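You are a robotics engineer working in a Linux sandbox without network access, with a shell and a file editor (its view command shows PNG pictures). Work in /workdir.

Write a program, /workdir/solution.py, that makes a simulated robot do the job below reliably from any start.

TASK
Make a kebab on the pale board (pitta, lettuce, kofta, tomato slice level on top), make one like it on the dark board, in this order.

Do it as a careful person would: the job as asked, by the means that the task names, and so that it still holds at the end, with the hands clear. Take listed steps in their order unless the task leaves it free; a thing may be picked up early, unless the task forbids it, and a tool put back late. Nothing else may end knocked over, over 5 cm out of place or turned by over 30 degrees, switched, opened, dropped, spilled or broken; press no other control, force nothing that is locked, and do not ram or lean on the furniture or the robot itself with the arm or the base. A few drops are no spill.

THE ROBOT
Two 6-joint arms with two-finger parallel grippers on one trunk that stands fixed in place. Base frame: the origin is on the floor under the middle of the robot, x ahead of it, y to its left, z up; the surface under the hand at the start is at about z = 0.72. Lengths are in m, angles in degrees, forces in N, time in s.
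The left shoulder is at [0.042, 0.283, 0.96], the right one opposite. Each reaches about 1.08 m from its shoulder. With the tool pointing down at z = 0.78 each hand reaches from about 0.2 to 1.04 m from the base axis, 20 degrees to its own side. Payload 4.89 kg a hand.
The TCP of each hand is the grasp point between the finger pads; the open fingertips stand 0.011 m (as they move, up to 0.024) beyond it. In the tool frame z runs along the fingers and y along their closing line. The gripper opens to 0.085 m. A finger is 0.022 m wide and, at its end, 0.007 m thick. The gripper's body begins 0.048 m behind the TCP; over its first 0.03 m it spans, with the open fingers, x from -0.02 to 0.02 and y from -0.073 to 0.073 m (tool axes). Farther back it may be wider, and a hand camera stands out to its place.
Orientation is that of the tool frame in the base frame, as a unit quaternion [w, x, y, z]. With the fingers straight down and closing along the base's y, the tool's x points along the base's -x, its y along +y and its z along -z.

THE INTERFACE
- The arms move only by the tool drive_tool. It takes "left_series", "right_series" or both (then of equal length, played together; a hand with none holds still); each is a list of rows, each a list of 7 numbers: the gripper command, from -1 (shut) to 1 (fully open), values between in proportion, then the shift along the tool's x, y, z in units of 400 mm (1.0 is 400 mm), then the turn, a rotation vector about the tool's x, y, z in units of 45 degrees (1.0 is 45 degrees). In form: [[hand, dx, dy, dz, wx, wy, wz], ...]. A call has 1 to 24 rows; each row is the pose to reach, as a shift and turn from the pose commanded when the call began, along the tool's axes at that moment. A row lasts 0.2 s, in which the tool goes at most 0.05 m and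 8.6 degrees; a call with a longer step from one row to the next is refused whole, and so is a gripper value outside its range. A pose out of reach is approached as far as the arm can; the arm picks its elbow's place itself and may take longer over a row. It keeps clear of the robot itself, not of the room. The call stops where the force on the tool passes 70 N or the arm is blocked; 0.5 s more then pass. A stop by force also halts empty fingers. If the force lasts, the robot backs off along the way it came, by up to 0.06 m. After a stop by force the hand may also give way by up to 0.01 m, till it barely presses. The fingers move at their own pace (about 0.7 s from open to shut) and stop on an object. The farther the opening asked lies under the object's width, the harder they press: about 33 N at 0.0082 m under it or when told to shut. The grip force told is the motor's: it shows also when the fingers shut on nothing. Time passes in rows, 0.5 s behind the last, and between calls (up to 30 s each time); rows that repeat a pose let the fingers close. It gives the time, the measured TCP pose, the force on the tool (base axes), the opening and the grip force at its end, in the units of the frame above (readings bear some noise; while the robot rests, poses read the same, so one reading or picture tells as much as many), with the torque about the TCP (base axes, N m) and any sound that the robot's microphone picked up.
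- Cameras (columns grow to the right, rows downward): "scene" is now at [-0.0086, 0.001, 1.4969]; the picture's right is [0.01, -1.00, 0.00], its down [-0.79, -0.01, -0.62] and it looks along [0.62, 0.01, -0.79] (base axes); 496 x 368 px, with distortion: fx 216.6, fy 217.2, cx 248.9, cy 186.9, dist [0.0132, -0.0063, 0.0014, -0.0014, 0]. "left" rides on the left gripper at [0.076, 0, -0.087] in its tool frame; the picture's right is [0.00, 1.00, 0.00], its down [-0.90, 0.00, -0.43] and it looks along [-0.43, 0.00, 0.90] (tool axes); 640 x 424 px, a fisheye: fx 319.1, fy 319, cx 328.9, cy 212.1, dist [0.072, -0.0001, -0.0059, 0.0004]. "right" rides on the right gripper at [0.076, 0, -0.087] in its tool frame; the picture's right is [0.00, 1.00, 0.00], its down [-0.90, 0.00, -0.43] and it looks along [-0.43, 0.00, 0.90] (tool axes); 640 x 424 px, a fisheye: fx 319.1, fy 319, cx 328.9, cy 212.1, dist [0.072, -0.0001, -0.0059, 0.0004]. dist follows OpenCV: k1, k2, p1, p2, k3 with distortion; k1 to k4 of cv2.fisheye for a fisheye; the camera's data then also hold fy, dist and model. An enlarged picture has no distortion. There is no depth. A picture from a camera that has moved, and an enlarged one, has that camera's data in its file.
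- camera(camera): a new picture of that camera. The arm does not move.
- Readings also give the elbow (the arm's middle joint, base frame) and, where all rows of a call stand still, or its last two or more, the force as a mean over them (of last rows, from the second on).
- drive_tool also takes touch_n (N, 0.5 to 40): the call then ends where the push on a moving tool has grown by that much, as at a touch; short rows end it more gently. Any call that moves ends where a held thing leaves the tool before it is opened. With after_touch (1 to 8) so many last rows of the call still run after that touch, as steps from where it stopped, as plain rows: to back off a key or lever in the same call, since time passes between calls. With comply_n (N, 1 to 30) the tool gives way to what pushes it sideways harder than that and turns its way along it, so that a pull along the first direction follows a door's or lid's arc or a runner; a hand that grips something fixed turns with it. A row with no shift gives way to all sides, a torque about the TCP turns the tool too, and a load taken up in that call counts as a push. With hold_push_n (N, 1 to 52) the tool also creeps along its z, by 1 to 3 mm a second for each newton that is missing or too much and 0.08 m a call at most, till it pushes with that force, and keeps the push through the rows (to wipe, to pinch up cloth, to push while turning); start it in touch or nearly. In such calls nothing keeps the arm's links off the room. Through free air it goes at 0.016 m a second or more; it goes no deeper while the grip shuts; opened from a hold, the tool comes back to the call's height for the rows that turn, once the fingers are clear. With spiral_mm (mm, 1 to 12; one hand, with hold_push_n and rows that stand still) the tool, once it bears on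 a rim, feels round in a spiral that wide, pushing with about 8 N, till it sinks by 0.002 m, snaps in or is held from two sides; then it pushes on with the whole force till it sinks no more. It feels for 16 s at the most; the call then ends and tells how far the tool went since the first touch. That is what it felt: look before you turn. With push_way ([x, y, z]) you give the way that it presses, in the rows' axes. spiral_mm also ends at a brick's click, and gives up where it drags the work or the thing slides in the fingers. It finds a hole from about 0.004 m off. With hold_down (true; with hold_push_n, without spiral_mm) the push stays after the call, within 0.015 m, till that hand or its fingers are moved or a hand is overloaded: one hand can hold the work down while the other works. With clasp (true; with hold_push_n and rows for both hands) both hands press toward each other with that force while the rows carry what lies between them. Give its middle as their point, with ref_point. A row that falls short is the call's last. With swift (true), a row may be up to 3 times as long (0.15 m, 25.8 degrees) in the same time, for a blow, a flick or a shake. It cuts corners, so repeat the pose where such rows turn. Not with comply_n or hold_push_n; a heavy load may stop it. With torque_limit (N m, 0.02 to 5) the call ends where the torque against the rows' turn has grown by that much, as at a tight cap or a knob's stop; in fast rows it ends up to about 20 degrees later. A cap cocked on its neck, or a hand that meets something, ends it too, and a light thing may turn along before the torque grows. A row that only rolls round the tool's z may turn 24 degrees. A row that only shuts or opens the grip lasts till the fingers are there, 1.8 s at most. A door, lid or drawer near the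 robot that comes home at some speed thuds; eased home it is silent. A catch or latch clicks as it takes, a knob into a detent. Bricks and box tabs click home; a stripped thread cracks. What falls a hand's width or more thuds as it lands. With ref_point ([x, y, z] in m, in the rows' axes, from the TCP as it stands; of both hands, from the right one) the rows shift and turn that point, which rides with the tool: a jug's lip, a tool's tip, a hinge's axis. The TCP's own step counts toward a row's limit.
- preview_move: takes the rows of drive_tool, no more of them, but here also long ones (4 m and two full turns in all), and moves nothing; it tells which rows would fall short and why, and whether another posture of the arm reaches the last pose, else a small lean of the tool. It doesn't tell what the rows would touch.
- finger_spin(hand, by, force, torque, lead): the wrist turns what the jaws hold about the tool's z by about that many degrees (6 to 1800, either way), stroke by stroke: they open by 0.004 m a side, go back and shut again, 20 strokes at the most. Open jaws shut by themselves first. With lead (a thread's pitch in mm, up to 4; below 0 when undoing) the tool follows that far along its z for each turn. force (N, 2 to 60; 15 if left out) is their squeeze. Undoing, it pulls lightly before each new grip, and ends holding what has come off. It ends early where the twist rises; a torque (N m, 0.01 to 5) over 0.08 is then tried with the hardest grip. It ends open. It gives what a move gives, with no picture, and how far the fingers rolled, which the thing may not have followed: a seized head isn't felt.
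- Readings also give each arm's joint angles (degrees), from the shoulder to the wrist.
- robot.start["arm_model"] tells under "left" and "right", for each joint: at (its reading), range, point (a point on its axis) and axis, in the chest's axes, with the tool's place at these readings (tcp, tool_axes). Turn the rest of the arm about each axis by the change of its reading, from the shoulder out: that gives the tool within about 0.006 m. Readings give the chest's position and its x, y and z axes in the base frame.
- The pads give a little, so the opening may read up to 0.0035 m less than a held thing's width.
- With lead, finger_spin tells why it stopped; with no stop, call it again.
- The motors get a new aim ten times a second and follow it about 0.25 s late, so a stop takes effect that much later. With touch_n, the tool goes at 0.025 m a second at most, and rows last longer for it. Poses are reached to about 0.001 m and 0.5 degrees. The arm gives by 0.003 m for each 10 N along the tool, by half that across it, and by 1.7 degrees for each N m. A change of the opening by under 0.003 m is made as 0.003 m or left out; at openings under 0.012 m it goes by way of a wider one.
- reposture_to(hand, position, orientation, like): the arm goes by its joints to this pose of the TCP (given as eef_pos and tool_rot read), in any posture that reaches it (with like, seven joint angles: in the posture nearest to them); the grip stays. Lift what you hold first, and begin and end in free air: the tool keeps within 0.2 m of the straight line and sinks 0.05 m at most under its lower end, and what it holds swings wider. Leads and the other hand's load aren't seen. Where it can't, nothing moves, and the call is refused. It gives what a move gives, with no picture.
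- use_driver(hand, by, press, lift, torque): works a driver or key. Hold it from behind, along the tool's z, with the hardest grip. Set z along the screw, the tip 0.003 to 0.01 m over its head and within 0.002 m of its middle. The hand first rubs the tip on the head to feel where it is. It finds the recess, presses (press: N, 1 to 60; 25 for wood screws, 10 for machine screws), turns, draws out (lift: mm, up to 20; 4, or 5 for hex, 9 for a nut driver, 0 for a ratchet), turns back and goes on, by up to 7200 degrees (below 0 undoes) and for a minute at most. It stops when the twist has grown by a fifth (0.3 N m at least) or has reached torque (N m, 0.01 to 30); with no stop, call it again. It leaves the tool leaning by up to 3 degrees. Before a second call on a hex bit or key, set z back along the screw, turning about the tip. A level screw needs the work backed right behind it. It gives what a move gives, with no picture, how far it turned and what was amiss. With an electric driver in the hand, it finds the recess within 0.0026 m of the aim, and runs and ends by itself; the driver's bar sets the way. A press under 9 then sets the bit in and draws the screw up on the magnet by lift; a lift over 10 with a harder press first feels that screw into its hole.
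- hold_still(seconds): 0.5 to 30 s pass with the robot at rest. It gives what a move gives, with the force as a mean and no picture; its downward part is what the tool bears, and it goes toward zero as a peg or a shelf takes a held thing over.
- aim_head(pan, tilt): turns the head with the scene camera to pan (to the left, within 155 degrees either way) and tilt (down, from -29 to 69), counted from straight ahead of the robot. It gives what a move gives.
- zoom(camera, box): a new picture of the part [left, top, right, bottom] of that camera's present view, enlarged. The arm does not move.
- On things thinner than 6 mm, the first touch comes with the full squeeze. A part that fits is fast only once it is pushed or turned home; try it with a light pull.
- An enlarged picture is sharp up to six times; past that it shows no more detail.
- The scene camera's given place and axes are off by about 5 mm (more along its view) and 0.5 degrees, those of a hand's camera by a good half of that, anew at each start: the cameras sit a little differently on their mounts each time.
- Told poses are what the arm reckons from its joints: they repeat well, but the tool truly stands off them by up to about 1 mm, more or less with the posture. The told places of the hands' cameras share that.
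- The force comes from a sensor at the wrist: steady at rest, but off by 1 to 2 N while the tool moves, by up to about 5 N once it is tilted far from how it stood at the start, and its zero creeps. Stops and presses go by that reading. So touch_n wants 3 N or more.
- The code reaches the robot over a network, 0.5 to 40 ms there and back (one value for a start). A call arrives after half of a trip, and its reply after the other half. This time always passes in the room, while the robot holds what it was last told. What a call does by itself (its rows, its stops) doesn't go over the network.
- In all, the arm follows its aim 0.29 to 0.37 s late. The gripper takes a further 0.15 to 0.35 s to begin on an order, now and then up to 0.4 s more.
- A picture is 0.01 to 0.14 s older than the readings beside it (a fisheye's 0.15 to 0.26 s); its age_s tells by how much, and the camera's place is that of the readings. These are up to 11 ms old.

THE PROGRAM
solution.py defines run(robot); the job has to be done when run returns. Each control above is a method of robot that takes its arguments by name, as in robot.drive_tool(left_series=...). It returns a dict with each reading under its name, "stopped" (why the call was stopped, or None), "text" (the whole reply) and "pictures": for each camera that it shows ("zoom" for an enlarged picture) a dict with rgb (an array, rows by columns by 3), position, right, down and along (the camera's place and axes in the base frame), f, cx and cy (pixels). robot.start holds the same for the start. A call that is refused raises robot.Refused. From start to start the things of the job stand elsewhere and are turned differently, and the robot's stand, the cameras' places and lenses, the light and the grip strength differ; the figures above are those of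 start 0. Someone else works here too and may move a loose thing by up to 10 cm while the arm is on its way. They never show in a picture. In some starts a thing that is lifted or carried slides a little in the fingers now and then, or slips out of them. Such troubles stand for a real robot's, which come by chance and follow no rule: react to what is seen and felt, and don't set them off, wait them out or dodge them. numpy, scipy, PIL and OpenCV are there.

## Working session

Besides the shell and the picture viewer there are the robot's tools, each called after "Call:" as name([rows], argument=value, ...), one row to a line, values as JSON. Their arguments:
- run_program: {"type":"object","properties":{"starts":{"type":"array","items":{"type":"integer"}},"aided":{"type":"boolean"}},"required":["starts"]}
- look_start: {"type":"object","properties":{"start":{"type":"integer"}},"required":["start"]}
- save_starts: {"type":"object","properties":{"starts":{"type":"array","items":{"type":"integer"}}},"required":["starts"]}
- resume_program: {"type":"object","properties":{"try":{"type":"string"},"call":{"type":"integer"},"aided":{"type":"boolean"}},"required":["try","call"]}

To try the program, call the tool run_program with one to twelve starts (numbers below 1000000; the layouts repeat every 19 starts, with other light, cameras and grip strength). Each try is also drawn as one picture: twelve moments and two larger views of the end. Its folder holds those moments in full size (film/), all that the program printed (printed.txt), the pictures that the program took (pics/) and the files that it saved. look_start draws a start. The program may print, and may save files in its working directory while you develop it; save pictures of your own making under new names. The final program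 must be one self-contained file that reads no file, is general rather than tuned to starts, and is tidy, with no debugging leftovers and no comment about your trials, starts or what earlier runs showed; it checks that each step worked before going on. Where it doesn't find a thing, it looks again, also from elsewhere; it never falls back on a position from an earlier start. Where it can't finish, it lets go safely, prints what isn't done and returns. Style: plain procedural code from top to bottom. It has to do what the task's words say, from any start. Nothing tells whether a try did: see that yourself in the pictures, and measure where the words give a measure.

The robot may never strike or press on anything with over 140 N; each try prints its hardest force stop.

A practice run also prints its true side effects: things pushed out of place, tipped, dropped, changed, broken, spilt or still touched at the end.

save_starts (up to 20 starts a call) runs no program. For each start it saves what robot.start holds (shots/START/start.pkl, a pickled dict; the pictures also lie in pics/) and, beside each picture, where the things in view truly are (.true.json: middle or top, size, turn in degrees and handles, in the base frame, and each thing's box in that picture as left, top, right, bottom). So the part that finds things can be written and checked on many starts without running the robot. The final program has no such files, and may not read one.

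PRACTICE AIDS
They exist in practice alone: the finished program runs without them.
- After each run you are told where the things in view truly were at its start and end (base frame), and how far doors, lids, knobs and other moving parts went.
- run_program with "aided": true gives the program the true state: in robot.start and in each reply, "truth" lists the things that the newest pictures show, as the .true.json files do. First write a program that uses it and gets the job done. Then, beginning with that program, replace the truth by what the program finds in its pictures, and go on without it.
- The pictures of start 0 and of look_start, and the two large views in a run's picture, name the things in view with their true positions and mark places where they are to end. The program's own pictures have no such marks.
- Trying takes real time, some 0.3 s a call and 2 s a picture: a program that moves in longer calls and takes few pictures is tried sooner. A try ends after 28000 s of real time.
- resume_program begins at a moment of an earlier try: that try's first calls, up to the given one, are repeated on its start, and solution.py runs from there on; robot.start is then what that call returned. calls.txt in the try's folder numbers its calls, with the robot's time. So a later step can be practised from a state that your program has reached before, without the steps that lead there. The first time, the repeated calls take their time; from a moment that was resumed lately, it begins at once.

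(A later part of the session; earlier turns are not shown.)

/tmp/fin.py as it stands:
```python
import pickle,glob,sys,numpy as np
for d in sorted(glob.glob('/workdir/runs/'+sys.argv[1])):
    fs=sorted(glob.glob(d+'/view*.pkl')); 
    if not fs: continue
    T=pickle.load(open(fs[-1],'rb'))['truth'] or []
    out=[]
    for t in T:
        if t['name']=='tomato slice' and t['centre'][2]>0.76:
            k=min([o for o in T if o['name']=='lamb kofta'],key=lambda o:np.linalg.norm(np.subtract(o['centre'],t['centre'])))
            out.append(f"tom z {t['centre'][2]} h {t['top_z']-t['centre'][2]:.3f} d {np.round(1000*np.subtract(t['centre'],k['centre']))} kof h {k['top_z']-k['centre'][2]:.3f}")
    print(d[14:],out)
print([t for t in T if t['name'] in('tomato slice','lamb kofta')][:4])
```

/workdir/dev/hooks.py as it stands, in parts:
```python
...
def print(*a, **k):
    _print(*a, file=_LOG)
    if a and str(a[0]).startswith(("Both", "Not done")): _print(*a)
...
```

```bash
cd /workdir && sed -n 800,1139p solution.py
```

```text
        ends = [(pitta["xy"] - SIZES["pitta"][0] * heading(axis), axis, 0)
                for axis in (pitta["yaw"], pitta["yaw"] + 180)]
    ends.sort(key=lambda end: end[2] + sum(np.exp(-distance(end[0], other) / 0.03) for other in failed))
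    for rim, azimuth, _ in ends:
        grip = {"rim": rim, "azimuth": azimuth, "slant": 0, "radius": SIZES["pitta"][0], "depth": GATHER_DEPTH,
                "turn": wrist_yaw(cell, hand, azimuth) - azimuth, "lean": 0, "opening": 0.008}
        if plan_drape(cell, hand, board, grip, [upright(rim, CARRY_Z, azimuth + grip["turn"], 0.08)]):
            return grip
    return None


def gather_pitta(cell, hand, grip):
    """Gathers an end of the pitta up between the fingers and holds it lightly."""
    xy = grip["rim"] + grip["depth"] * heading(grip["azimuth"])
    if not press_on(cell, hand, xy, grip["azimuth"] + grip["turn"], 0.08):
        return False
    low = raised(cell["pose"][hand], 0.001)
    drive(cell, hand, [opened(low, opening) for opening in np.linspace(0.074, 0.02, 10)], touch_n=12)
    return squeeze(cell, hand, (0.008, 0.006, 0.004), 0.02, PITTA_FORCE)


def holds_pitta(cell, hand):
    """Whether a pitta hangs from an upright hand: by the grip force or, as the dough yields, by sight."""
    return holds(cell, hand) or bread_on_fingers(look(cell, hand), cell["pose"][hand])


def lift_pitta(cell, hand, azimuth):
    """Peels the gripped pitta up until it hangs."""
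    start = cell["pose"][hand]
    forward = np.array([*heading(azimuth), 0, 0, 0, 0])
    arc = [raised(start + 0.135 * (1 - cos) * forward, 0.15 * sin) * (1, 1, 1, 1, cos, 1)
           for cos, sin in heading(np.arange(15, 76, 15)).T]
    hanging = upright(within_reach(cell, hand, start[:2] + 0.09 * forward[:2], HANG_Z), HANG_Z, start[3], start[5])
    return drive(cell, hand, arc + [hanging], step=0.03) and holds_pitta(cell, hand)


def drape_pitta(cell, hand, grip, stack):
    """Carries the hanging pitta to its board and lays it there. Gives the azimuth along which it lies, or None."""
    grip = dict(grip, opening=cell["pose"][hand][5])
    plan = plan_drape(cell, hand, stack[0], grip)
    if plan is None:
        return None
    yaw = drape_path(stack[0], grip, *plan)[0][3]
    for _ in range(3):
        above = upright(stack[0]["xy"], HANG_Z, yaw, grip["opening"])
        if not drive(cell, hand, [above], step=0.035) or not holds_pitta(cell, hand):
            return None
        if follow_stack(cell, look(cell, hand), stack) and distance(stack[0]["xy"], above[:2]) < 0.04:
            break
    lean, end = plan_drape(cell, hand, stack[0], grip) or plan
    path = drape_path(stack[0], grip, lean, end)
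    if drive(cell, hand, path[:1], step=0.015) and drive(cell, hand, path[1:], step=0.02):
        return stack[0]["yaw"] + end + grip["slant"]
    return None


def hold_down(cell, hand, low, azimuth):
    """Presses lightly on a laid pitta as near to the other, leaning hand as there is room. Gives the gap, or 0."""
    for turn, room in ((180, 0.125), (90, 0.15), (-90, 0.15)):
        gap, yaw = room - 0.0017 * abs(low[4]), wrap(azimuth + turn)
        xy = low[:2] + gap * heading(azimuth)
        beside = upright(xy + 0.04 * heading(azimuth), CARRY_Z, yaw, 0.02)
        if abs(yaw) < 120 and in_reach(cell, hand, [beside, upright(xy, low[2], yaw, 0.02)]):
            if travel(cell, hand, beside) and press_on(cell, hand, xy, yaw, 0.02):
                set_opening(cell, hand, 0.02, hold_push_n=4, hold_down=True)
                return gap
    return 0


def leave_pitta(cell, hand, grip, azimuth):
    """Opens the fingers and draws them out of the laid pitta, while the other hand holds it down.

    The soft dough may cling to a pad, so the fingers shut and open again a few times on the way.
    """
    low, gap = cell["pose"][hand], 0
    if grip["lean"]:
        gap = hold_down(cell, other_hand(hand), low, azimuth)
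        drive(cell, hand, [leaning(low[:2], low[2], azimuth, low[4], 0.022)])
    else:
        drive(cell, hand, [opened(low, opening) for opening in np.linspace(0.02, 0.08, 5)])
    low = cell["pose"][hand]
    for pull in max(gap + 0.025, 0.05) + np.linspace(0, min(1.5 * gap, 0.07), 5):
        drive(cell, hand, [low - (*(pull * tool_frame(low)[1][:, 2]), 0, 0, 0)], step=0.01)
        set_opening(cell, hand, 0)
        set_opening(cell, hand, low[5])
    park(cell, other_hand(hand))
    drive(cell, hand, [cell["pose"][hand] * (1, 1, 1, 1, 0, 1)])


def lay_pitta(cell, hand, grip, stack):
    """Lifts the gripped pitta, lays it on its board and lets go; again, if it has stayed on the fingers."""
    azimuth = grip["azimuth"]
    for again in range(4):
        if not lift_pitta(cell, hand, azimuth):
            return False
        if again and not bread_on_fingers(look(cell, hand), cell["pose"][hand]):
            set_opening(cell, hand, 0.03)
            return True
        azimuth = drape_pitta(cell, hand, grip, stack)
        if azimuth is None:
            return False
        leave_pitta(cell, hand, grip, azimuth)
        pitta = spot(cell, look(cell, hand), "pitta", stack[0]["xy"], 0.06)
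        if pitta and "rim" not in pitta and distance(pitta["xy"], stack[0]["xy"]) < 0.03:
            return True
        set_opening(cell, hand, 0)
    return False


def slide_pitta(cell, hand, pitta, board):
    """Presses lightly on a pitta that lies flat on its board and slides it to the middle."""
    way = board["xy"] - pitta["xy"]
    lead = way / max(np.linalg.norm(way), 0.01)
    if press_on(cell, hand, pitta["xy"] + 0.02 * lead, viewing_yaw(cell, hand, pitta), 0.06):
        shift = (*(way + 0.005 * lead), -0.0005, wrap(board["yaw"] - pitta["yaw"], 180), 0, 0)
        drive(cell, hand, [cell["pose"][hand] + shift], step=0.005, touch_n=8)
    drive(cell, hand, [raised(cell["pose"][hand], 0.04)])


def move_pitta(cell, hand, pitta, stack, failed):
    """Tries to bring a pitta onto the middle of a board. Gives where it should be now."""
    board = stack[0]
    laid = dict(pitta, xy=board["xy"], yaw=board["yaw"], z=top_of(board))
    if "rim" not in pitta and covers(board, pitta["xy"], -0.01):
        slide_pitta(cell, hand, pitta, board)
        return laid
    grip = find_overhang(cell, hand, pitta, board) if pitta["z"] == TRIVET_Z else None
    if grip is None and (pitta["z"] != TRIVET_Z or len(failed) > 1) or len(failed) > 4:
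        grip = choose_gather(cell, hand, pitta, board, failed)
    failed.append(grip["rim"] if grip else pitta["xy"])
    if grip is None or not (scoop_pitta if grip["lean"] else gather_pitta)(cell, hand, grip):
        return pitta
    if lay_pitta(cell, hand, grip, stack):
        return dict(laid, xy=stack[0]["xy"], yaw=stack[0]["yaw"])
    put_down(cell, hand)
    return dict(pitta, xy=cell["pose"][hand][:2])


# ---------------------------------------------------------------- the fillings

def choose_grip(thing, failed):
    """The grip with the most room for the fingers, and unlike those that have failed."""
    taken = clutter(thing["view"], thing)
    footprint = np.stack(np.meshgrid(np.linspace(-0.011, 0.011, 12), np.linspace(-0.001, 0.0085, 11))).reshape(2, -1)
    grips = []
    for along, turn, width, drawback in GRIPS[thing["kind"]]:
        frame = {"xy": point_on(thing, along, 0), "yaw": thing["yaw"] + turn}
        for left, right in product(np.minimum(width + np.array([0.008, 0.012, 0.016]), FULL_OPENING) / 2, repeat=2):
            pads = np.array([point_on(frame, 0, left), point_on(frame, 0, -right)])
            cost = drawback + 15 * abs(left - right) - 10 * (left + right - width)
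            for side, gap in ((1, left), (-1, right)):
                cost += taken(point_on(frame, footprint[0, :, None], side * (gap + footprint[1, :, None])))
            cost += sum(np.exp(-distance(pads, other) / 0.008) for other in failed)
            grips.append({"cost": cost, "along": along, "turn": turn, "width": width, "pads": pads,
                          "across": (left - right) / 2, "opening": left + right})
    return min(grips, key=lambda grip: grip["cost"])


def grip_pose(cell, hand, thing, grip, height):
    yaw = thing["yaw"] + grip["turn"]
    xy = point_on(thing, grip["along"], 0) + grip["across"] * heading(yaw + 90)
    return upright(xy, thing["z"] + height, wrist_yaw(cell, hand, yaw), grip["opening"])


def make_room(cell, hand, thing):
    """Moves a filling a little, after a finger has come down on something beside it.

    From the tray's low rim that finger pushes it inward; from anything higher the hand drags it away.
    """
    low = raised(cell["pose"][hand], 0.001)
    if low[2] < thing["z"] + 0.012:
        drive(cell, hand, [low, low + (*(0.014 * inward(thing, low[3])), 0, 0, 0, 0)], step=0.004, touch_n=6)
    elif drive(cell, hand, [raised(low, 0.025)]) and press_on(cell, hand, thing["xy"], low[3], 0.015):
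        drive(cell, hand, [cell["pose"][hand] + (*(0.038 * free_way(thing)), 0, 0, 0, 0)], step=0.004, touch_n=6)
    drive(cell, hand, [raised(cell["pose"][hand], 0.025)])


def pick_filling(cell, hand, thing, grip, leeway):
    """Grips a filling lightly from above. Gives it as it lies between the fingers, or None.

    The fingers feel their way down, and may be stopped higher than the filling's underside by the leeway.
    """
    give, deeper, height = SQUEEZES[thing["kind"]]
    travel(cell, hand, grip_pose(cell, hand, thing, grip, 0.04))
    seen = spot(cell, look(cell, hand), thing["kind"], thing["xy"], 0.03)
    if seen is None or distance(seen["xy"], thing["xy"]) > 0.012:
        return None
    seen["yaw"] = thing["yaw"] + wrap(seen["yaw"] - thing["yaw"], 180)
    over = grip_pose(cell, hand, seen, grip, 0.022)
    if not travel(cell, hand, over):
        return None
    touched = not drive(cell, hand, [raised(over, -0.03)], step=0.003, touch_n=3)
    floor = cell["pose"][hand][2] if touched else seen["z"]
    if floor > seen["z"] + height + leeway:
        make_room(cell, hand, thing)
        return None
    underside, first = min(floor, seen["z"] + 0.002), grip["width"] - give
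    tips = max(floor + 0.001, underside + height) + finger_reach(first - deeper) - finger_reach(grip["opening"])
    drive(cell, hand, [raised(over, tips - over[2])])
    if squeeze(cell, hand, first - deeper * np.arange(5), grip["opening"], FILLING_FORCE):
        return dict(seen, xy=seen["xy"] + over[:2] - point_on(seen, grip["along"], 0), z=underside)
    return None


def approach_stack(cell, hand, thing, stack):
    """Carries a filling to the side of a stack and finds the stack again. Gives the view, or None."""
    start = cell["pose"][hand]
    for side, z in ((1, CARRY_Z), (1, CARRY_Z + 0.06), (-1, CARRY_Z + 0.12), (1, CARRY_Z + 0.03), (-1, CARRY_Z)):
        top = stack[-1]
        yaw = wrist_yaw(cell, hand, top["yaw"])
        aside = heading(yaw + 90) * (0.08 if thing["kind"] == "tomato" else 0.125)
        aside *= side if aside @ (start[:2] - top["xy"]) > 0 else -side
        view = look_from(cell, hand, top["xy"] + aside + 0.03 * heading(yaw), z, yaw, start[5])
        if not holds(cell, hand):
            return None
        if follow_stack(cell, view, stack) and distance(stack[-1]["xy"], top["xy"]) < 0.03:
            return view
    doubt_top(cell, stack)
    return None


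def lay_filling(cell, hand, thing, grip, stack):
    """Carries the gripped filling to a stack, sets it on the middle of the top layer and lets go."""
    start = cell["pose"][hand]
    view = approach_stack(cell, hand, thing, stack)
    if view is None:
        return False
    beside, below = cell["pose"][hand], stack[-1]
    held = carried(thing, place_of(start), place_of(beside))
    held = slid(view, held) or held
    turn = wrap(below["yaw"] - (beside[3] if held["kind"] == "tomato" else held["yaw"]), 180)
    goal = carried(place_of(beside), held, {"xy": below["xy"], "z": top_of(below) + 0.001, "yaw": held["yaw"] + turn})
    down = upright(goal["xy"], goal["z"], goal["yaw"], start[5])
    if not travel(cell, hand, raised(down, 0.022)) or not holds(cell, hand):
        return False
    drive(cell, hand, [down], step=0.004, touch_n=3)
    set_opening(cell, hand, min(grip["width"] + 0.011, FULL_OPENING))
    drive(cell, hand, [raised(cell["pose"][hand], 0.03)], step=0.015)
    return True


def slid(view, held):
    """A held filling as it now lies, if it is clearly seen to have slid in the fingers; else None."""
    seen = locate(view, held["kind"], held["z"], held["xy"], 0.03)
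    if seen is None or seen["fit"] < 0.45:
        return None
    turned = held["kind"] != "tomato" and abs(wrap(seen["yaw"] - held["yaw"], 180)) > 6
    return seen if turned or distance(seen["xy"], held["xy"]) > 0.007 else None


def move_filling(cell, hand, thing, stack, failed):
    """Tries to bring a filling onto a stack. Gives where it should be now."""
    grip = choose_grip(thing, failed)
    gripped = pick_filling(cell, hand, thing, grip, 0.004 + 0.001 * len(failed))
    if gripped is None:
        failed.append(grip["pads"])
        return thing
    vacant = cell["vacant"].setdefault(thing["kind"], cell["pose"][hand])
    if lay_filling(cell, hand, gripped, grip, stack):
        return dict(thing, xy=stack[-1]["xy"], yaw=stack[-1]["yaw"], z=top_of(stack[-1]))
    if holds(cell, hand):
        travel(cell, hand, opened(raised(vacant, 0.02), cell["pose"][hand][5]))
        put_down(cell, hand)
    return dict(thing, xy=cell["pose"][hand][:2], yaw=cell["pose"][hand][3])


# ---------------------------------------------------------------- the job

def lies_right(thing, below, slack):
    """Whether a layer lies flat on the middle of the one below, and along it."""
    centred = np.all(np.abs(offset_from(below, thing["xy"])) <= slack * np.array(TOLERANCE[thing["kind"]]))
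    aligned = thing["kind"] == "tomato" or abs(wrap(thing["yaw"] - below["yaw"], 180)) < 20 * slack
    return centred and aligned and "rim" not in thing


def add_layer(cell, stack):
    """Puts the next ingredient on a stack, until it is seen to lie right there. False if that cannot be done.

    If the layer below is in doubt, the ingredient goes back into the stock.
    """
    kind = next_layer(stack)
    stock = cell["stock"][kind]
    thing, failed = stock.pop(0) if stock else None, []
    for attempt in range(ATTEMPTS + 1):
        thing = thing or search(cell, kind) or (stock.pop(0) if stock else None)
        if thing is None:
            return False
        hand = choose_hand(cell, thing, stack[-1])
        thing = inspect(cell, hand, thing)
        if thing and lies_right(thing, stack[-1], max(1, 0.8 + attempt / ATTEMPTS)):
            stack.append(thing)
            return True
        if thing and attempt < ATTEMPTS:
            thing = (move_pitta if kind == "pitta" else move_filling)(cell, hand, thing, stack, failed)
        if next_layer(stack) != kind:
            stock.insert(0, thing)
            return True
    return False


def build_up(cell, stack):
    """Adds layers to a stack until it is a kebab. False if that cannot be done."""
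    for _ in range(3 * len(LAYERS)):
        if next_layer(stack) is None or not add_layer(cell, stack):
            break
    return next_layer(stack) is None


def make_kebabs(cell):
    """Makes the kebabs in turn, then looks at the top of each once more. Gives what is not done, or None."""
    survey(cell)
    for board, stack in cell["stacks"].items():
        if not stack:
            return f"the {board} was not found"
        if not build_up(cell, stack):
            return f"the kebab on the {board} lacks its {next_layer(stack)} and all that comes after it"
    for board, stack in cell["stacks"].items():
        doubt_top(cell, stack)
        if not build_up(cell, stack):
            return f"the {next_layer(stack)} on the {board} has not stayed in its place"
    return None


def run(robot):
    start = robot.start
    cell = {"robot": robot, "reading": start, "axis": {}, "pose": {}, "frame": {}, "mount": {},
            "stock": {}, "stacks": {}, "vacant": {}}
    for hand in PARKED:
        cell["axis"][hand] = np.add(start["chest position"], start["arm_model"][hand]["point"][0])[:2]
        cell["pose"][hand] = upright((0, 0), 0, 0, FULL_OPENING)
        adopt_reading(cell, hand)
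        cell["mount"][hand] = mount_error(start, hand)
    try:
        undone = make_kebabs(cell)
    except robot.Refused as refusal:
        undone = f"the kebabs are unfinished, as the robot refused a call ({refusal})"
    for hand in PARKED:
        put_down(cell, hand)
        park(cell, hand)
    print("Both kebabs are made." if undone is None else f"Not done: {undone}.")
```

Call:
run_program(starts=[126,127,128,129,130,131,132,133,134,135,136,137], aided=false)

```text
start 126: the program ran to its end; ended at 319 s after 211 calls; force stops 0; side effects: none; picture: runs/103_start126/film.png
truly, at the start (base frame, m): warm pitta middle [0.572, 0.267, 0.751]; warm pitta middle [0.826, 0.259, 0.751]; cos lettuce leaf middle [0.708, -0.441, 0.732], turned -110.0 degrees; cos lettuce leaf middle [0.801, -0.475, 0.732], turned -110.0 degrees; lamb kofta middle [0.563, -0.39, 0.734]; lamb kofta middle [0.629, -0.418, 0.733]; tomato slice middle [0.846, -0.039, 0.729]; tomato slice middle [0.831, -0.113, 0.729]; pale board middle [0.572, 0.072, 0.729], turned -174.0 degrees; dark board middle [0.558, -0.138, 0.729], turned -83.0 degrees; white fillings tray middle [0.686, -0.434, 0.726], turned -110.0 degrees; slatted trivet middle [0.571, 0.266, 0.734], turned -110.0 degrees; slatted trivet middle [0.826, 0.26, 0.734], turned -58.0 degrees; white tomato dish middle [0.839, -0.076, 0.724], turned -102.0 degrees
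truly, at the end (base frame, m): warm pitta middle [0.573, 0.073, 0.741]; warm pitta middle [0.556, -0.139, 0.741]; cos lettuce leaf middle [0.576, 0.072, 0.75], turned -174.0 degrees; cos lettuce leaf middle [0.557, -0.14, 0.75], turned -88.0 degrees; lamb kofta middle [0.572, 0.072, 0.756]; lamb kofta middle [0.56, -0.144, 0.756]; tomato slice middle [0.561, -0.142, 0.769]; tomato slice middle [0.57, 0.07, 0.769]; pale board middle [0.572, 0.072, 0.729], turned -174.0 degrees; dark board middle [0.558, -0.138, 0.729], turned -83.0 degrees; white fillings tray middle [0.686, -0.434, 0.726], turned -110.0 degrees; slatted trivet middle [0.571, 0.266, 0.734], turned -110.0 degrees
Both kebabs are made.

start 127: the program ran to its end; ended at 320 s after 214 calls; force stops 0; side effects: none; picture: runs/103_start127/film.png
truly, at the start (base frame, m): warm pitta middle [0.46, 0.426, 0.751]; warm pitta middle [0.752, 0.332, 0.751]; cos lettuce leaf middle [0.565, -0.298, 0.732], turned -89.0 degrees; cos lettuce leaf middle [0.663, -0.296, 0.732], turned -89.0 degrees; lamb kofta middle [0.411, -0.303, 0.734]; lamb kofta middle [0.482, -0.304, 0.733]; tomato slice middle [0.739, 0.0, 0.729]; tomato slice middle [0.766, -0.071, 0.729]; pale board middle [0.535, 0.196, 0.729], turned -134.0 degrees; dark board middle [0.568, -0.061, 0.729], turned -92.0 degrees; white fillings tray middle [0.541, -0.3, 0.726], turned -89.0 degrees; slatted trivet middle [0.752, 0.332, 0.734], turned -121.0 degrees; slatted trivet middle [0.459, 0.425, 0.734], turned -60.0 degrees; white tomato dish middle [0.753, -0.035, 0.724], turned -70.0 degrees
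truly, at the end (base frame, m): warm pitta middle [0.568, -0.059, 0.741]; warm pitta middle [0.535, 0.2, 0.741]; cos lettuce leaf middle [0.567, -0.057, 0.75], turned -91.0 degrees; cos lettuce leaf middle [0.532, 0.199, 0.749], turned -133.0 degrees; lamb kofta middle [0.565, -0.061, 0.756]; lamb kofta middle [0.527, 0.195, 0.756]; tomato slice middle [0.529, 0.196, 0.769]; tomato slice middle [0.565, -0.061, 0.769]; pale board middle [0.535, 0.196, 0.729], turned -134.0 degrees; dark board middle [0.568, -0.061, 0.729], turned -92.0 degrees; slatted trivet middle [0.459, 0.425, 0.734], turned -60.0 degrees; white fillings tray middle [0.541, -0.3, 0.726], turned -89.0 degrees
Both kebabs are made.

start 128: the program ran to its end; ended at 370 s after 236 calls; force stops 0; side effects: none; picture: runs/103_start128/film.png
truly, at the start (base frame, m): warm pitta middle [0.64, 0.43, 0.751]; warm pitta middle [0.827, 0.376, 0.751]; cos lettuce leaf middle [0.717, -0.347, 0.732], turned -105.0 degrees; cos lettuce leaf middle [0.812, -0.373, 0.732], turned -105.0 degrees; lamb kofta middle [0.568, -0.311, 0.734]; lamb kofta middle [0.636, -0.332, 0.733]; tomato slice middle [0.792, 0.169, 0.729]; tomato slice middle [0.811, 0.096, 0.729]; pale board middle [0.584, 0.162, 0.729], turned 75.0 degrees; dark board middle [0.525, -0.071, 0.729], turned 11.0 degrees; white fillings tray middle [0.694, -0.343, 0.726], turned -105.0 degrees; white tomato dish middle [0.801, 0.133, 0.724], turned -76.0 degrees; slatted trivet middle [0.64, 0.429, 0.734], turned -92.0 degrees; slatted trivet middle [0.827, 0.377, 0.734], turned -93.0 degrees
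truly, at the end (base frame, m): warm pitta middle [0.583, 0.172, 0.741]; warm pitta middle [0.541, -0.067, 0.741]; cos lettuce leaf middle [0.581, 0.169, 0.75], turned -102.0 degrees; cos lettuce leaf middle [0.537, -0.066, 0.749], turned -174.0 degrees; lamb kofta middle [0.533, -0.064, 0.756]; lamb kofta middle [0.578, 0.164, 0.756]; tomato slice middle [0.532, -0.066, 0.769]; tomato slice middle [0.58, 0.168, 0.769]; pale board middle [0.584, 0.162, 0.729], turned 75.0 degrees; dark board middle [0.525, -0.071, 0.729], turned 11.0 degrees; slatted trivet middle [0.64, 0.429, 0.734], turned -92.0 degrees; white fillings tray middle [0.694, -0.343, 0.726], turned -105.0 degrees
Both kebabs are made.

start 129: the program ran to its end; ended at 314 s after 208 calls; force stops 0; side effects: none; picture: runs/103_start129/film.png
truly, at the start (base frame, m): warm pitta middle [0.62, 0.332, 0.751]; warm pitta middle [0.793, 0.301, 0.751]; cos lettuce leaf middle [0.666, -0.4, 0.732], turned -87.0 degrees; cos lettuce leaf middle [0.764, -0.395, 0.732], turned -87.0 degrees; lamb kofta middle [0.513, -0.412, 0.734]; lamb kofta middle [0.584, -0.411, 0.733]; tomato slice middle [0.831, -0.101, 0.729]; tomato slice middle [0.864, -0.169, 0.729]; pale board middle [0.56, 0.09, 0.729], turned 16.0 degrees; dark board middle [0.625, -0.13, 0.729], turned -92.0 degrees; white fillings tray middle [0.643, -0.403, 0.726], turned -87.0 degrees; slatted trivet middle [0.62, 0.331, 0.734], turned -80.0 degrees; slatted trivet middle [0.794, 0.302, 0.734], turned -105.0 degrees; white tomato dish middle [0.848, -0.135, 0.724], turned -64.0 degrees
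truly, at the end (base frame, m): warm pitta middle [0.562, 0.09, 0.741]; warm pitta middle [0.624, -0.133, 0.741]; cos lettuce leaf middle [0.566, 0.089, 0.75], turned 17.0 degrees; cos lettuce leaf middle [0.625, -0.135, 0.75], turned -91.0 degrees; lamb kofta middle [0.566, 0.092, 0.756]; lamb kofta middle [0.625, -0.137, 0.756]; tomato slice middle [0.571, 0.093, 0.769]; tomato slice middle [0.625, -0.134, 0.769]; pale board middle [0.56, 0.09, 0.729], turned 16.0 degrees; dark board middle [0.625, -0.13, 0.729], turned -92.0 degrees; white fillings tray middle [0.643, -0.403, 0.726], turned -87.0 degrees; slatted trivet middle [0.62, 0.331, 0.734], turned -80.0 degrees
Both kebabs are made.

start 130: the program ran to its end; ended at 348 s after 223 calls; force stops 0; side effects: none; picture: runs/103_start130/film.png
truly, at the start (base frame, m): warm pitta middle [0.59, 0.415, 0.751]; warm pitta middle [0.798, 0.289, 0.751]; cos lettuce leaf middle [0.652, -0.303, 0.732], turned -86.0 degrees; cos lettuce leaf middle [0.75, -0.296, 0.732], turned -86.0 degrees; lamb kofta middle [0.499, -0.317, 0.734]; lamb kofta middle [0.571, -0.315, 0.733]; tomato slice middle [0.813, 0.083, 0.729]; tomato slice middle [0.794, 0.01, 0.729]; pale board middle [0.587, 0.173, 0.729], turned 92.0 degrees; dark board middle [0.55, -0.064, 0.729], turned -86.0 degrees; slatted trivet middle [0.798, 0.29, 0.734], turned -70.0 degrees; slatted trivet middle [0.59, 0.414, 0.734], turned -67.0 degrees; white fillings tray middle [0.629, -0.306, 0.726], turned -86.0 degrees; white tomato dish middle [0.803, 0.047, 0.724], turned -104.0 degrees
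truly, at the end (base frame, m): warm pitta middle [0.591, 0.173, 0.742]; warm pitta middle [0.545, -0.05, 0.741]; cos lettuce leaf middle [0.591, 0.159, 0.75], turned -87.0 degrees; cos lettuce leaf middle [0.548, -0.054, 0.75], turned -87.0 degrees; lamb kofta middle [0.546, -0.055, 0.756]; lamb kofta middle [0.593, 0.153, 0.756]; tomato slice middle [0.547, -0.056, 0.77]; tomato slice middle [0.595, 0.155, 0.77]; pale board middle [0.587, 0.173, 0.729], turned 92.0 degrees; dark board middle [0.55, -0.064, 0.729], turned -86.0 degrees; slatted trivet middle [0.59, 0.414, 0.734], turned -67.0 degrees; white fillings tray middle [0.629, -0.306, 0.726], turned -86.0 degrees
Both kebabs are made.

start 131: the program ran to its end; ended at 317 s after 211 calls; force stops 0; side effects: none; picture: runs/103_start131/film.png
truly, at the start (base frame, m): warm pitta middle [0.568, 0.327, 0.751]; warm pitta middle [0.81, 0.268, 0.751]; cos lettuce leaf middle [0.717, -0.449, 0.732], turned -97.0 degrees; cos lettuce leaf middle [0.815, -0.461, 0.732], turned -97.0 degrees; lamb kofta middle [0.564, -0.433, 0.734]; lamb kofta middle [0.635, -0.444, 0.733]; tomato slice middle [0.831, -0.029, 0.729]; tomato slice middle [0.875, -0.092, 0.729]; pale board middle [0.599, 0.062, 0.729], turned 8.0 degrees; dark board middle [0.559, -0.156, 0.729], turned 84.0 degrees; white fillings tray middle [0.694, -0.447, 0.726], turned -97.0 degrees; slatted trivet middle [0.568, 0.326, 0.734], turned -103.0 degrees
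truly, at the end (base frame, m): warm pitta middle [0.601, 0.064, 0.741]; warm pitta middle [0.556, -0.157, 0.741]; cos lettuce leaf middle [0.604, 0.064, 0.75], turned -171.0 degrees; cos lettuce leaf middle [0.558, -0.158, 0.75], turned -98.0 degrees; lamb kofta middle [0.6, 0.064, 0.756]; lamb kofta middle [0.556, -0.163, 0.756]; tomato slice middle [0.598, 0.063, 0.769]; tomato slice middle [0.556, -0.163, 0.769]; pale board middle [0.599, 0.062, 0.729], turned 8.0 degrees; dark board middle [0.559, -0.156, 0.729], turned 84.0 degrees; slatted trivet middle [0.568, 0.326, 0.734], turned -103.0 degrees; white fillings tray middle [0.694, -0.447, 0.726], turned -97.0 degrees
Both kebabs are made.

start 132: the program ran to its end; ended at 302 s after 207 calls; force stops 0; side effects: none; picture: runs/103_start132/film.png
truly, at the start (base frame, m): warm pitta middle [0.475, 0.263, 0.751]; warm pitta middle [0.791, 0.201, 0.751]; cos lettuce leaf middle [0.576, -0.473, 0.732], turned -87.0 degrees; cos lettuce leaf middle [0.674, -0.468, 0.732], turned -87.0 degrees; lamb kofta middle [0.422, -0.483, 0.734]; lamb kofta middle [0.494, -0.482, 0.733]; tomato slice middle [0.749, 0.018, 0.729]; tomato slice middle [0.751, -0.058, 0.729]; pale board middle [0.534, 0.03, 0.729], turned -37.0 degrees; dark board middle [0.496, -0.221, 0.729], turned 29.0 degrees; slatted trivet middle [0.475, 0.263, 0.734], turned -97.0 degrees; white fillings tray middle [0.553, -0.475, 0.726], turned -87.0 degrees; white tomato dish middle [0.75, -0.02, 0.724], turned -89.0 degrees; slatted trivet middle [0.791, 0.201, 0.734], turned -93.0 degrees
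truly, at the end (base frame, m): warm pitta middle [0.531, 0.031, 0.741]; warm pitta middle [0.498, -0.22, 0.741]; cos lettuce leaf middle [0.533, 0.028, 0.749], turned -34.0 degrees; cos lettuce leaf middle [0.493, -0.22, 0.75], turned 27.0 degrees; lamb kofta middle [0.534, 0.025, 0.756]; lamb kofta middle [0.492, -0.221, 0.756]; tomato slice middle [0.491, -0.222, 0.769]; tomato slice middle [0.534, 0.026, 0.769]; pale board middle [0.534, 0.03, 0.729], turned -37.0 degrees; dark board middle [0.496, -0.221, 0.729], turned 29.0 degrees; white fillings tray middle [0.553, -0.475, 0.726], turned -87.0 degrees; slatted trivet middle [0.475, 0.263, 0.734], turned -97.0 degrees
Both kebabs are made.

start 133: the program ran to its end; ended at 329 s after 214 calls; force stops 0; side effects: none; picture: runs/103_start133/film.png
truly, at the start (base frame, m): warm pitta middle [0.524, 0.403, 0.751]; warm pitta middle [0.839, 0.341, 0.751]; cos lettuce leaf middle [0.555, -0.323, 0.732], turned -89.0 degrees; cos lettuce leaf middle [0.653, -0.321, 0.732], turned -89.0 degrees; lamb kofta middle [0.401, -0.33, 0.734]; lamb kofta middle [0.473, -0.331, 0.733]; tomato slice middle [0.738, -0.039, 0.729]; tomato slice middle [0.709, -0.109, 0.729]; pale board middle [0.622, 0.167, 0.729], turned -87.0 degrees; dark board middle [0.485, -0.055, 0.729], turned 168.0 degrees; white fillings tray middle [0.531, -0.325, 0.726], turned -89.0 degrees; slatted trivet middle [0.524, 0.403, 0.734], turned -83.0 degrees; white tomato dish middle [0.724, -0.074, 0.724], turned -112.0 degrees; slatted trivet middle [0.839, 0.341, 0.734], turned -71.0 degrees
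truly, at the end (base frame, m): warm pitta middle [0.617, 0.179, 0.741]; warm pitta middle [0.479, -0.063, 0.741]; cos lettuce leaf middle [0.614, 0.177, 0.75], turned -83.0 degrees; cos lettuce leaf middle [0.484, -0.066, 0.749], turned 161.0 degrees; lamb kofta middle [0.483, -0.068, 0.756]; lamb kofta middle [0.614, 0.176, 0.756]; tomato slice middle [0.481, -0.068, 0.769]; tomato slice middle [0.614, 0.176, 0.769]; pale board middle [0.622, 0.167, 0.729], turned -87.0 degrees; dark board middle [0.485, -0.055, 0.729], turned 168.0 degrees; slatted trivet middle [0.524, 0.403, 0.734], turned -83.0 degrees; white fillings tray middle [0.531, -0.325, 0.726], turned -89.0 degrees
Both kebabs are made.

start 134: the program ran to its end; ended at 370 s after 222 calls; force stops 0; side effects: none; picture: runs/103_start134/film.png
truly, at the start (base frame, m): warm pitta middle [0.484, 0.404, 0.751]; warm pitta middle [0.777, 0.371, 0.751]; cos lettuce leaf middle [0.535, -0.346, 0.732], turned -105.0 degrees; cos lettuce leaf middle [0.631, -0.371, 0.732], turned -105.0 degrees; lamb kofta middle [0.386, -0.31, 0.734]; lamb kofta middle [0.455, -0.33, 0.733]; tomato slice middle [0.723, 0.197, 0.729]; tomato slice middle [0.736, 0.122, 0.729]; pale board middle [0.435, 0.21, 0.729], turned -25.0 degrees; dark board middle [0.461, -0.011, 0.729], turned 178.0 degrees; slatted trivet middle [0.484, 0.403, 0.734], turned -55.0 degrees; white fillings tray middle [0.513, -0.341, 0.726], turned -105.0 degrees; white tomato dish middle [0.729, 0.159, 0.724], turned -80.0 degrees; slatted trivet middle [0.777, 0.372, 0.734], turned -80.0 degrees
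truly, at the end (base frame, m): warm pitta middle [0.441, 0.204, 0.741]; warm pitta middle [0.452, -0.015, 0.741]; cos lettuce leaf middle [0.458, -0.014, 0.75], turned 180.0 degrees; cos lettuce leaf middle [0.441, 0.205, 0.75], turned 154.0 degrees; lamb kofta middle [0.439, 0.205, 0.756]; lamb kofta middle [0.456, -0.016, 0.756]; tomato slice middle [0.458, -0.015, 0.769]; tomato slice middle [0.438, 0.205, 0.77]; pale board middle [0.435, 0.21, 0.729], turned -25.0 degrees; dark board middle [0.461, -0.011, 0.729], turned 178.0 degrees; slatted trivet middle [0.484, 0.403, 0.734], turned -55.0 degrees; white fillings tray middle [0.513, -0.341, 0.726], turned -105.0 degrees
Both kebabs are made.

start 135: the program ran to its end; ended at 361 s after 220 calls; force stops 0; side effects: none; picture: runs/103_start135/film.png
truly, at the start (base frame, m): warm pitta middle [0.536, 0.471, 0.751]; warm pitta middle [0.807, 0.341, 0.751]; cos lettuce leaf middle [0.621, -0.28, 0.732], turned -89.0 degrees; cos lettuce leaf middle [0.72, -0.278, 0.732], turned -89.0 degrees; lamb kofta middle [0.468, -0.286, 0.734]; lamb kofta middle [0.539, -0.287, 0.733]; tomato slice middle [0.878, 0.063, 0.729]; tomato slice middle [0.841, -0.003, 0.729]; pale board middle [0.487, 0.238, 0.729], turned 93.0 degrees; dark board middle [0.678, -0.035, 0.729], turned -88.0 degrees; white fillings tray middle [0.598, -0.282, 0.726], turned -89.0 degrees; slatted trivet middle [0.536, 0.47, 0.734], turned -70.0 degrees; slatted trivet middle [0.808, 0.341, 0.734], turned -123.0 degrees
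truly, at the end (base frame, m): warm pitta middle [0.68, -0.04, 0.741]; warm pitta middle [0.487, 0.236, 0.741]; cos lettuce leaf middle [0.486, 0.229, 0.75], turned -88.0 degrees; cos lettuce leaf middle [0.682, -0.032, 0.749], turned -87.0 degrees; lamb kofta middle [0.682, -0.033, 0.756]; lamb kofta middle [0.485, 0.228, 0.756]; tomato slice middle [0.682, -0.036, 0.769]; tomato slice middle [0.485, 0.228, 0.769]; pale board middle [0.487, 0.238, 0.729], turned 93.0 degrees; dark board middle [0.678, -0.035, 0.729], turned -88.0 degrees; slatted trivet middle [0.536, 0.47, 0.734], turned -70.0 degrees; white fillings tray middle [0.598, -0.282, 0.726], turned -89.0 degrees
Both kebabs are made.

start 136: the program ran to its end; ended at 314 s after 208 calls; force stops 0; side effects: none; picture: runs/103_start136/film.png
truly, at the start (base frame, m): warm pitta middle [0.55, 0.214, 0.745]; warm pitta middle [0.746, 0.192, 0.751]; cos lettuce leaf middle [0.63, -0.489, 0.732], turned -78.0 degrees; cos lettuce leaf middle [0.727, -0.468, 0.732], turned -78.0 degrees; lamb kofta middle [0.481, -0.524, 0.734]; lamb kofta middle [0.551, -0.511, 0.733]; tomato slice middle [0.771, -0.183, 0.729]; tomato slice middle [0.746, -0.255, 0.729]; pale board middle [0.498, 0.034, 0.729], turned -98.0 degrees; dark board middle [0.536, -0.249, 0.729], turned 5.0 degrees; slatted trivet middle [0.585, 0.25, 0.734], turned -90.0 degrees; slatted trivet middle [0.746, 0.193, 0.734], turned -120.0 degrees; white fillings tray middle [0.608, -0.495, 0.726], turned -78.0 degrees; white tomato dish middle [0.759, -0.219, 0.724], turned -109.0 degrees
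truly, at the end (base frame, m): warm pitta middle [0.532, -0.252, 0.741]; warm pitta middle [0.49, 0.036, 0.741]; cos lettuce leaf middle [0.49, 0.036, 0.75], turned -101.0 degrees; cos lettuce leaf middle [0.526, -0.25, 0.75], turned 10.0 degrees; lamb kofta middle [0.486, 0.034, 0.756]; lamb kofta middle [0.531, -0.25, 0.756]; tomato slice middle [0.484, 0.035, 0.77]; tomato slice middle [0.527, -0.25, 0.769]; pale board middle [0.498, 0.035, 0.729], turned -98.0 degrees; dark board middle [0.536, -0.249, 0.729], turned 5.0 degrees; white fillings tray middle [0.608, -0.495, 0.726], turned -78.0 degrees; slatted trivet middle [0.585, 0.25, 0.734], turned -90.0 degrees
Both kebabs are made.

start 137: the program ran to its end; ended at 360 s after 318 calls; force stops 0; side effects: none; picture: runs/103_start137/film.png
truly, at the start (base frame, m): warm pitta middle [0.583, 0.417, 0.751]; warm pitta middle [0.894, 0.389, 0.751]; cos lettuce leaf middle [0.871, -0.24, 0.732], turned -106.0 degrees; cos lettuce leaf middle [0.965, -0.268, 0.732], turned -106.0 degrees; lamb kofta middle [0.722, -0.201, 0.734]; lamb kofta middle [0.79, -0.223, 0.733]; tomato slice middle [0.863, 0.1, 0.729]; tomato slice middle [0.863, 0.024, 0.729]; pale board middle [0.616, 0.194, 0.729], turned 171.0 degrees; dark board middle [0.478, -0.022, 0.729], turned 8.0 degrees; slatted trivet middle [0.582, 0.416, 0.734], turned -121.0 degrees; slatted trivet middle [0.894, 0.389, 0.734], turned -123.0 degrees
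truly, at the end (base frame, m): warm pitta middle [0.617, 0.19, 0.741]; warm pitta middle [0.476, -0.032, 0.741]; cos lettuce leaf middle [0.619, 0.19, 0.749], turned 174.0 degrees; cos lettuce leaf middle [0.472, -0.039, 0.75], turned -163.0 degrees; lamb kofta middle [0.619, 0.191, 0.755]; lamb kofta middle [0.469, -0.04, 0.756]; tomato slice middle [0.471, -0.041, 0.77]; tomato slice middle [0.618, 0.19, 0.769]; pale board middle [0.616, 0.194, 0.729], turned 171.0 degrees; dark board middle [0.478, -0.022, 0.729], turned 8.0 degrees; slatted trivet middle [0.582, 0.416, 0.734], turned -121.0 degrees
Both kebabs are made.
```

```bash
cd /workdir/dev && cat fin.py vp.py; python fin.py '103_*'; python - <<'E'
from PIL import Image
print(Image.open('/tmp/a.png').size)
E
```

```text
import glob,sys,cv2,numpy as np
# the last two hand pictures of each try (one of each kebab)
ims=[]
for d in sorted(glob.glob('/workdir/runs/'+sys.argv[1]),key=lambda d:int(d.split('start')[-1])):
    fs=[f for f in sorted(glob.glob(d+'/pics/*.png')+glob.glob(d+'/pics/*.jpg'))]
    for f in fs[-2:]:
        im=cv2.imread(f)[0:300,170:490]; im=cv2.resize(im,(256,240),interpolation=cv2.INTER_AREA)
        cv2.putText(im,d.split('start')[-1]+' '+f.split('/')[-1][:-4],(3,14),0,.5,(0,255,255),1); ims.append(im)
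while len(ims)%6: ims.append(ims[0]*0)
cv2.imwrite('/tmp/a.png',np.vstack([np.hstack(ims[i:i+6]) for i in range(0,len(ims),6)]))
import cv2,sys,glob,numpy as np
cols=int(sys.argv[1]); W=1560//cols; ims=[]
for n in sys.argv[2:]:
    if not n.isdigit(): d=n; continue
    f=min(glob.glob(f'/workdir/runs/{d}/pics/*.png'),key=lambda f:abs(int(f.split('/')[-1][:3])-int(n)-0.1))
    im=cv2.resize(cv2.imread(f),(W,W*424//640),interpolation=cv2.INTER_AREA); cv2.putText(im,d[9:]+' '+f.split('/')[-1][:-4],(3,14),0,.5,(0,255,255),1); ims.append(im)
while len(ims)%cols: ims.append(ims[0]*0)
cv2.imwrite('/tmp/a.png',np.vstack([np.hstack(ims[i:i+cols]) for i in range(0,len(ims),cols)]))
(1536, 960)
```

View /tmp/a.png

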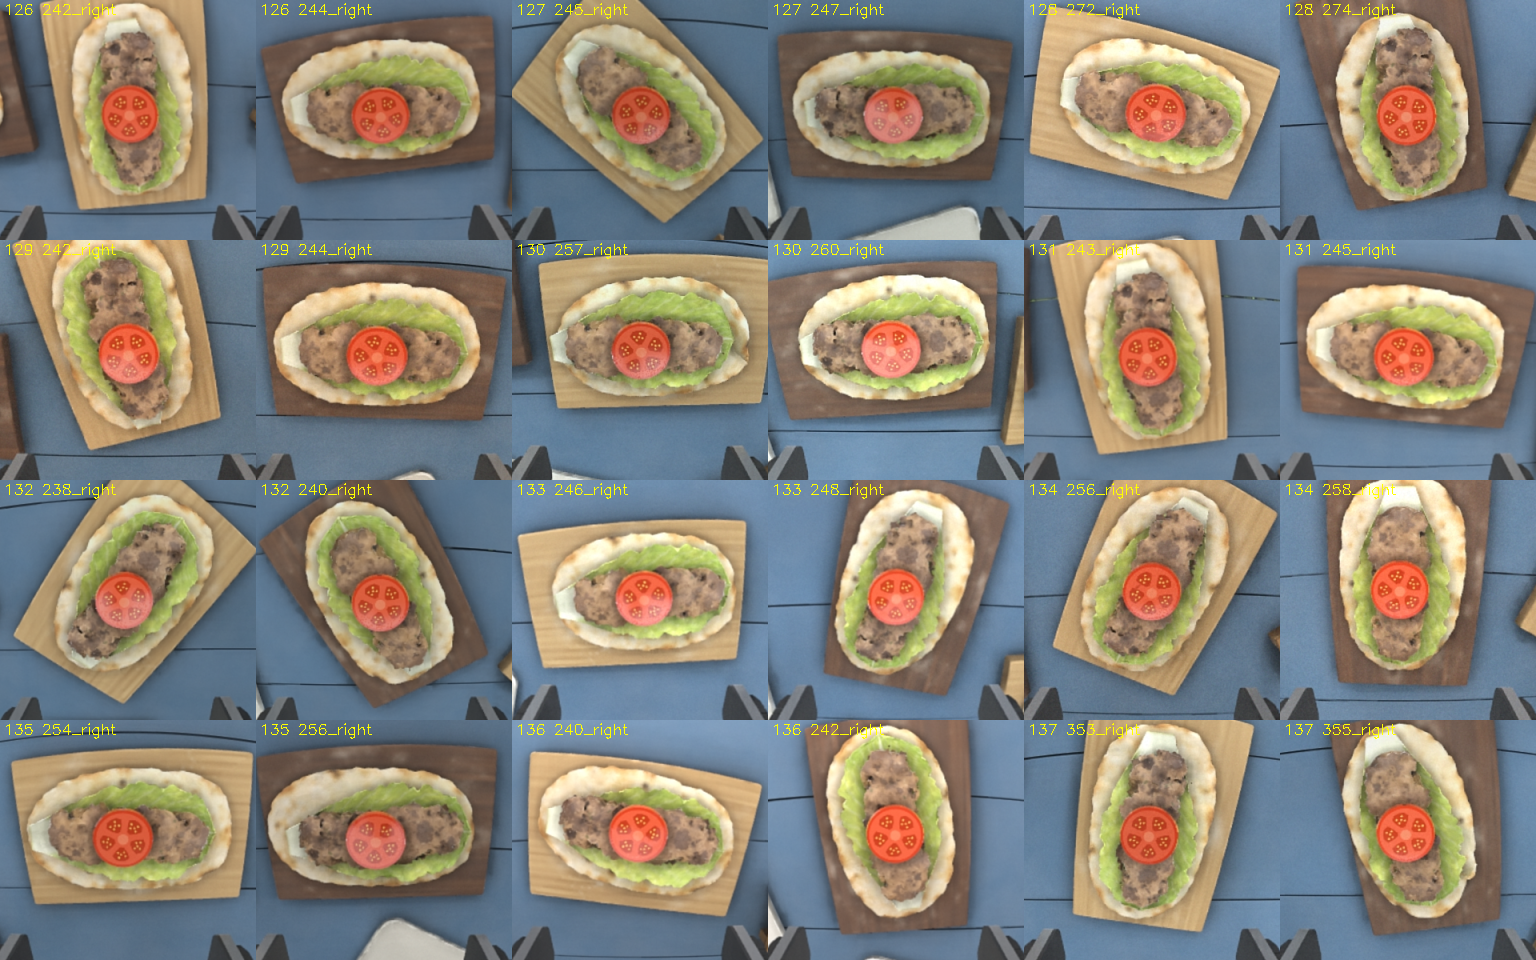

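```bash
cd /workdir/runs; ls 103_start137; head -30 103_start137/calls.txt; for s in 128 130 134 135 137; do echo $s; ls 103_start$s/pics | grep png | tr '\n' ' ' | sed 's/.png//g'; echo; done
```

```text
calls.txt
film
film.png
pics
printed.txt
solution.py
1 3.1 s drive_tool
2 5.4 s drive_tool
3 5.4 s camera
4 5.5 s zoom
5 9.0 s drive_tool
6 9.1 s camera
7 10.5 s drive_tool
8 10.6 s camera
9 10.7 s preview_move
10 13.2 s drive_tool
11 16.9 s drive_tool
12 18.5 s drive_tool
13 20.0 s drive_tool
14 21.1 s drive_tool
15 22.4 s drive_tool
16 23.7 s drive_tool
17 25.2 s drive_tool
18 26.5 s drive_tool
19 30.0 s drive_tool
20 30.0 s preview_move
21 33.7 s drive_tool
22 33.7 s camera
23 33.9 s preview_move
24 36.3 s drive_tool
25 41.4 s drive_tool
26 41.5 s preview_move
27 46.7 s drive_tool
28 48.1 s drive_tool
29 49.2 s drive_tool
30 52.6 s drive_tool
128
000_left 000_right 000_scene 004_scene 005_zoom 007_left 010_left 028_left 065_left 068_left 072_right 074_right 082_right 089_right 091_right 094_right 101_right 108_right 112_left 114_left 121_left 123_left 125_left 127_left 134_left 136_left 138_left 145_left 154_right 157_left 160_left 176_left 206_left 208_left 211_right 213_right 216_right 218_right 220_right 226_right 233_right 235_right 237_right 243_right 250_right 253_left 255_left 262_left 270_right 272_right 274_right 
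130
000_left 000_right 000_scene 004_scene 005_zoom 007_left 010_left 028_left 065_left 068_left 072_right 074_right 082_right 089_right 091_right 093_right 101_right 108_right 110_right 112_right 119_right 126_right 130_left 132_left 148_left 180_left 182_left 186_right 188_right 194_right 196_right 203_right 205_right 212_right 218_right 220_right 222_right 229_right 235_right 239_left 241_left 248_left 255_right 257_right 260_right 
134
000_left 000_right 000_scene 004_scene 005_zoom 007_left 009_left 031_left 070_left 074_left 078_right 080_right 087_right 089_right 097_right 104_right 106_right 108_right 115_right 122_right 126_left 128_left 135_left 143_right 147_left 149_left 165_left 197_left 199_left 202_right 204_right 211_right 217_right 219_right 221_right 228_right 234_right 238_left 240_left 246_left 254_right 256_right 258_right 
135
000_left 000_right 000_scene 004_scene 005_zoom 007_left 010_left 035_left 072_left 075_left 079_right 081_right 088_right 095_right 098_right 100_right 107_right 114_right 117_right 119_right 126_right 132_right 136_left 138_left 155_left 185_left 188_left 191_right 193_right 200_right 202_right 208_right 215_right 217_right 219_right 226_right 232_right 235_left 238_left 244_left 252_right 254_right 256_right 
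137
000_left 000_right 000_scene 004_scene 005_zoom 007_left 010_left 027_left 065_left 068_left 072_right 074_right 082_right 089_right 091_right 093_right 101_right 108_right 112_left 114_left 121_left 129_right 133_left 135_left 254_left 284_left 287_left 290_right 292_right 299_right 301_right 307_right 314_right 316_right 318_right 325_right 331_right 335_left 337_left 343_left 351_right 353_right 355_right 
```

View /workdir/runs/103_start137/film.png

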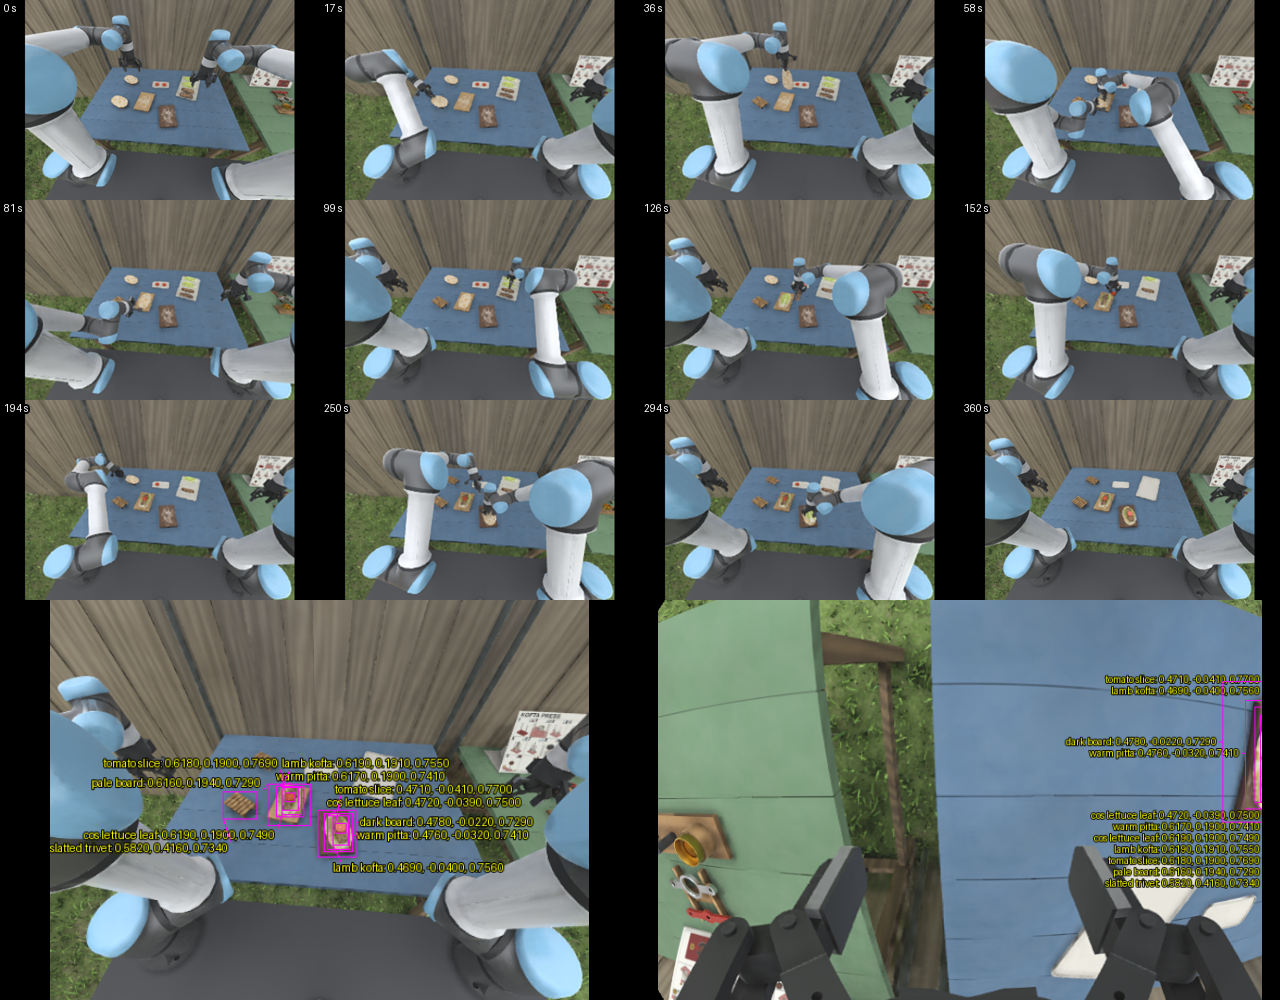

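```bash
cd /workdir/dev; python vp.py 4 103_start128 112 114 121 123 125 127 134 136 138 145 216 218 220 103_start130 65 68 108 110 112 103_start137 284 287 103_start134 126 128 135 143; awk '$1>=120 && $1<=240' ../runs/103_start137/calls.txt | awk '{print $4}' | sort | uniq -c
```

```text
      1 camera
     24 drive_tool
     96 preview_move
```

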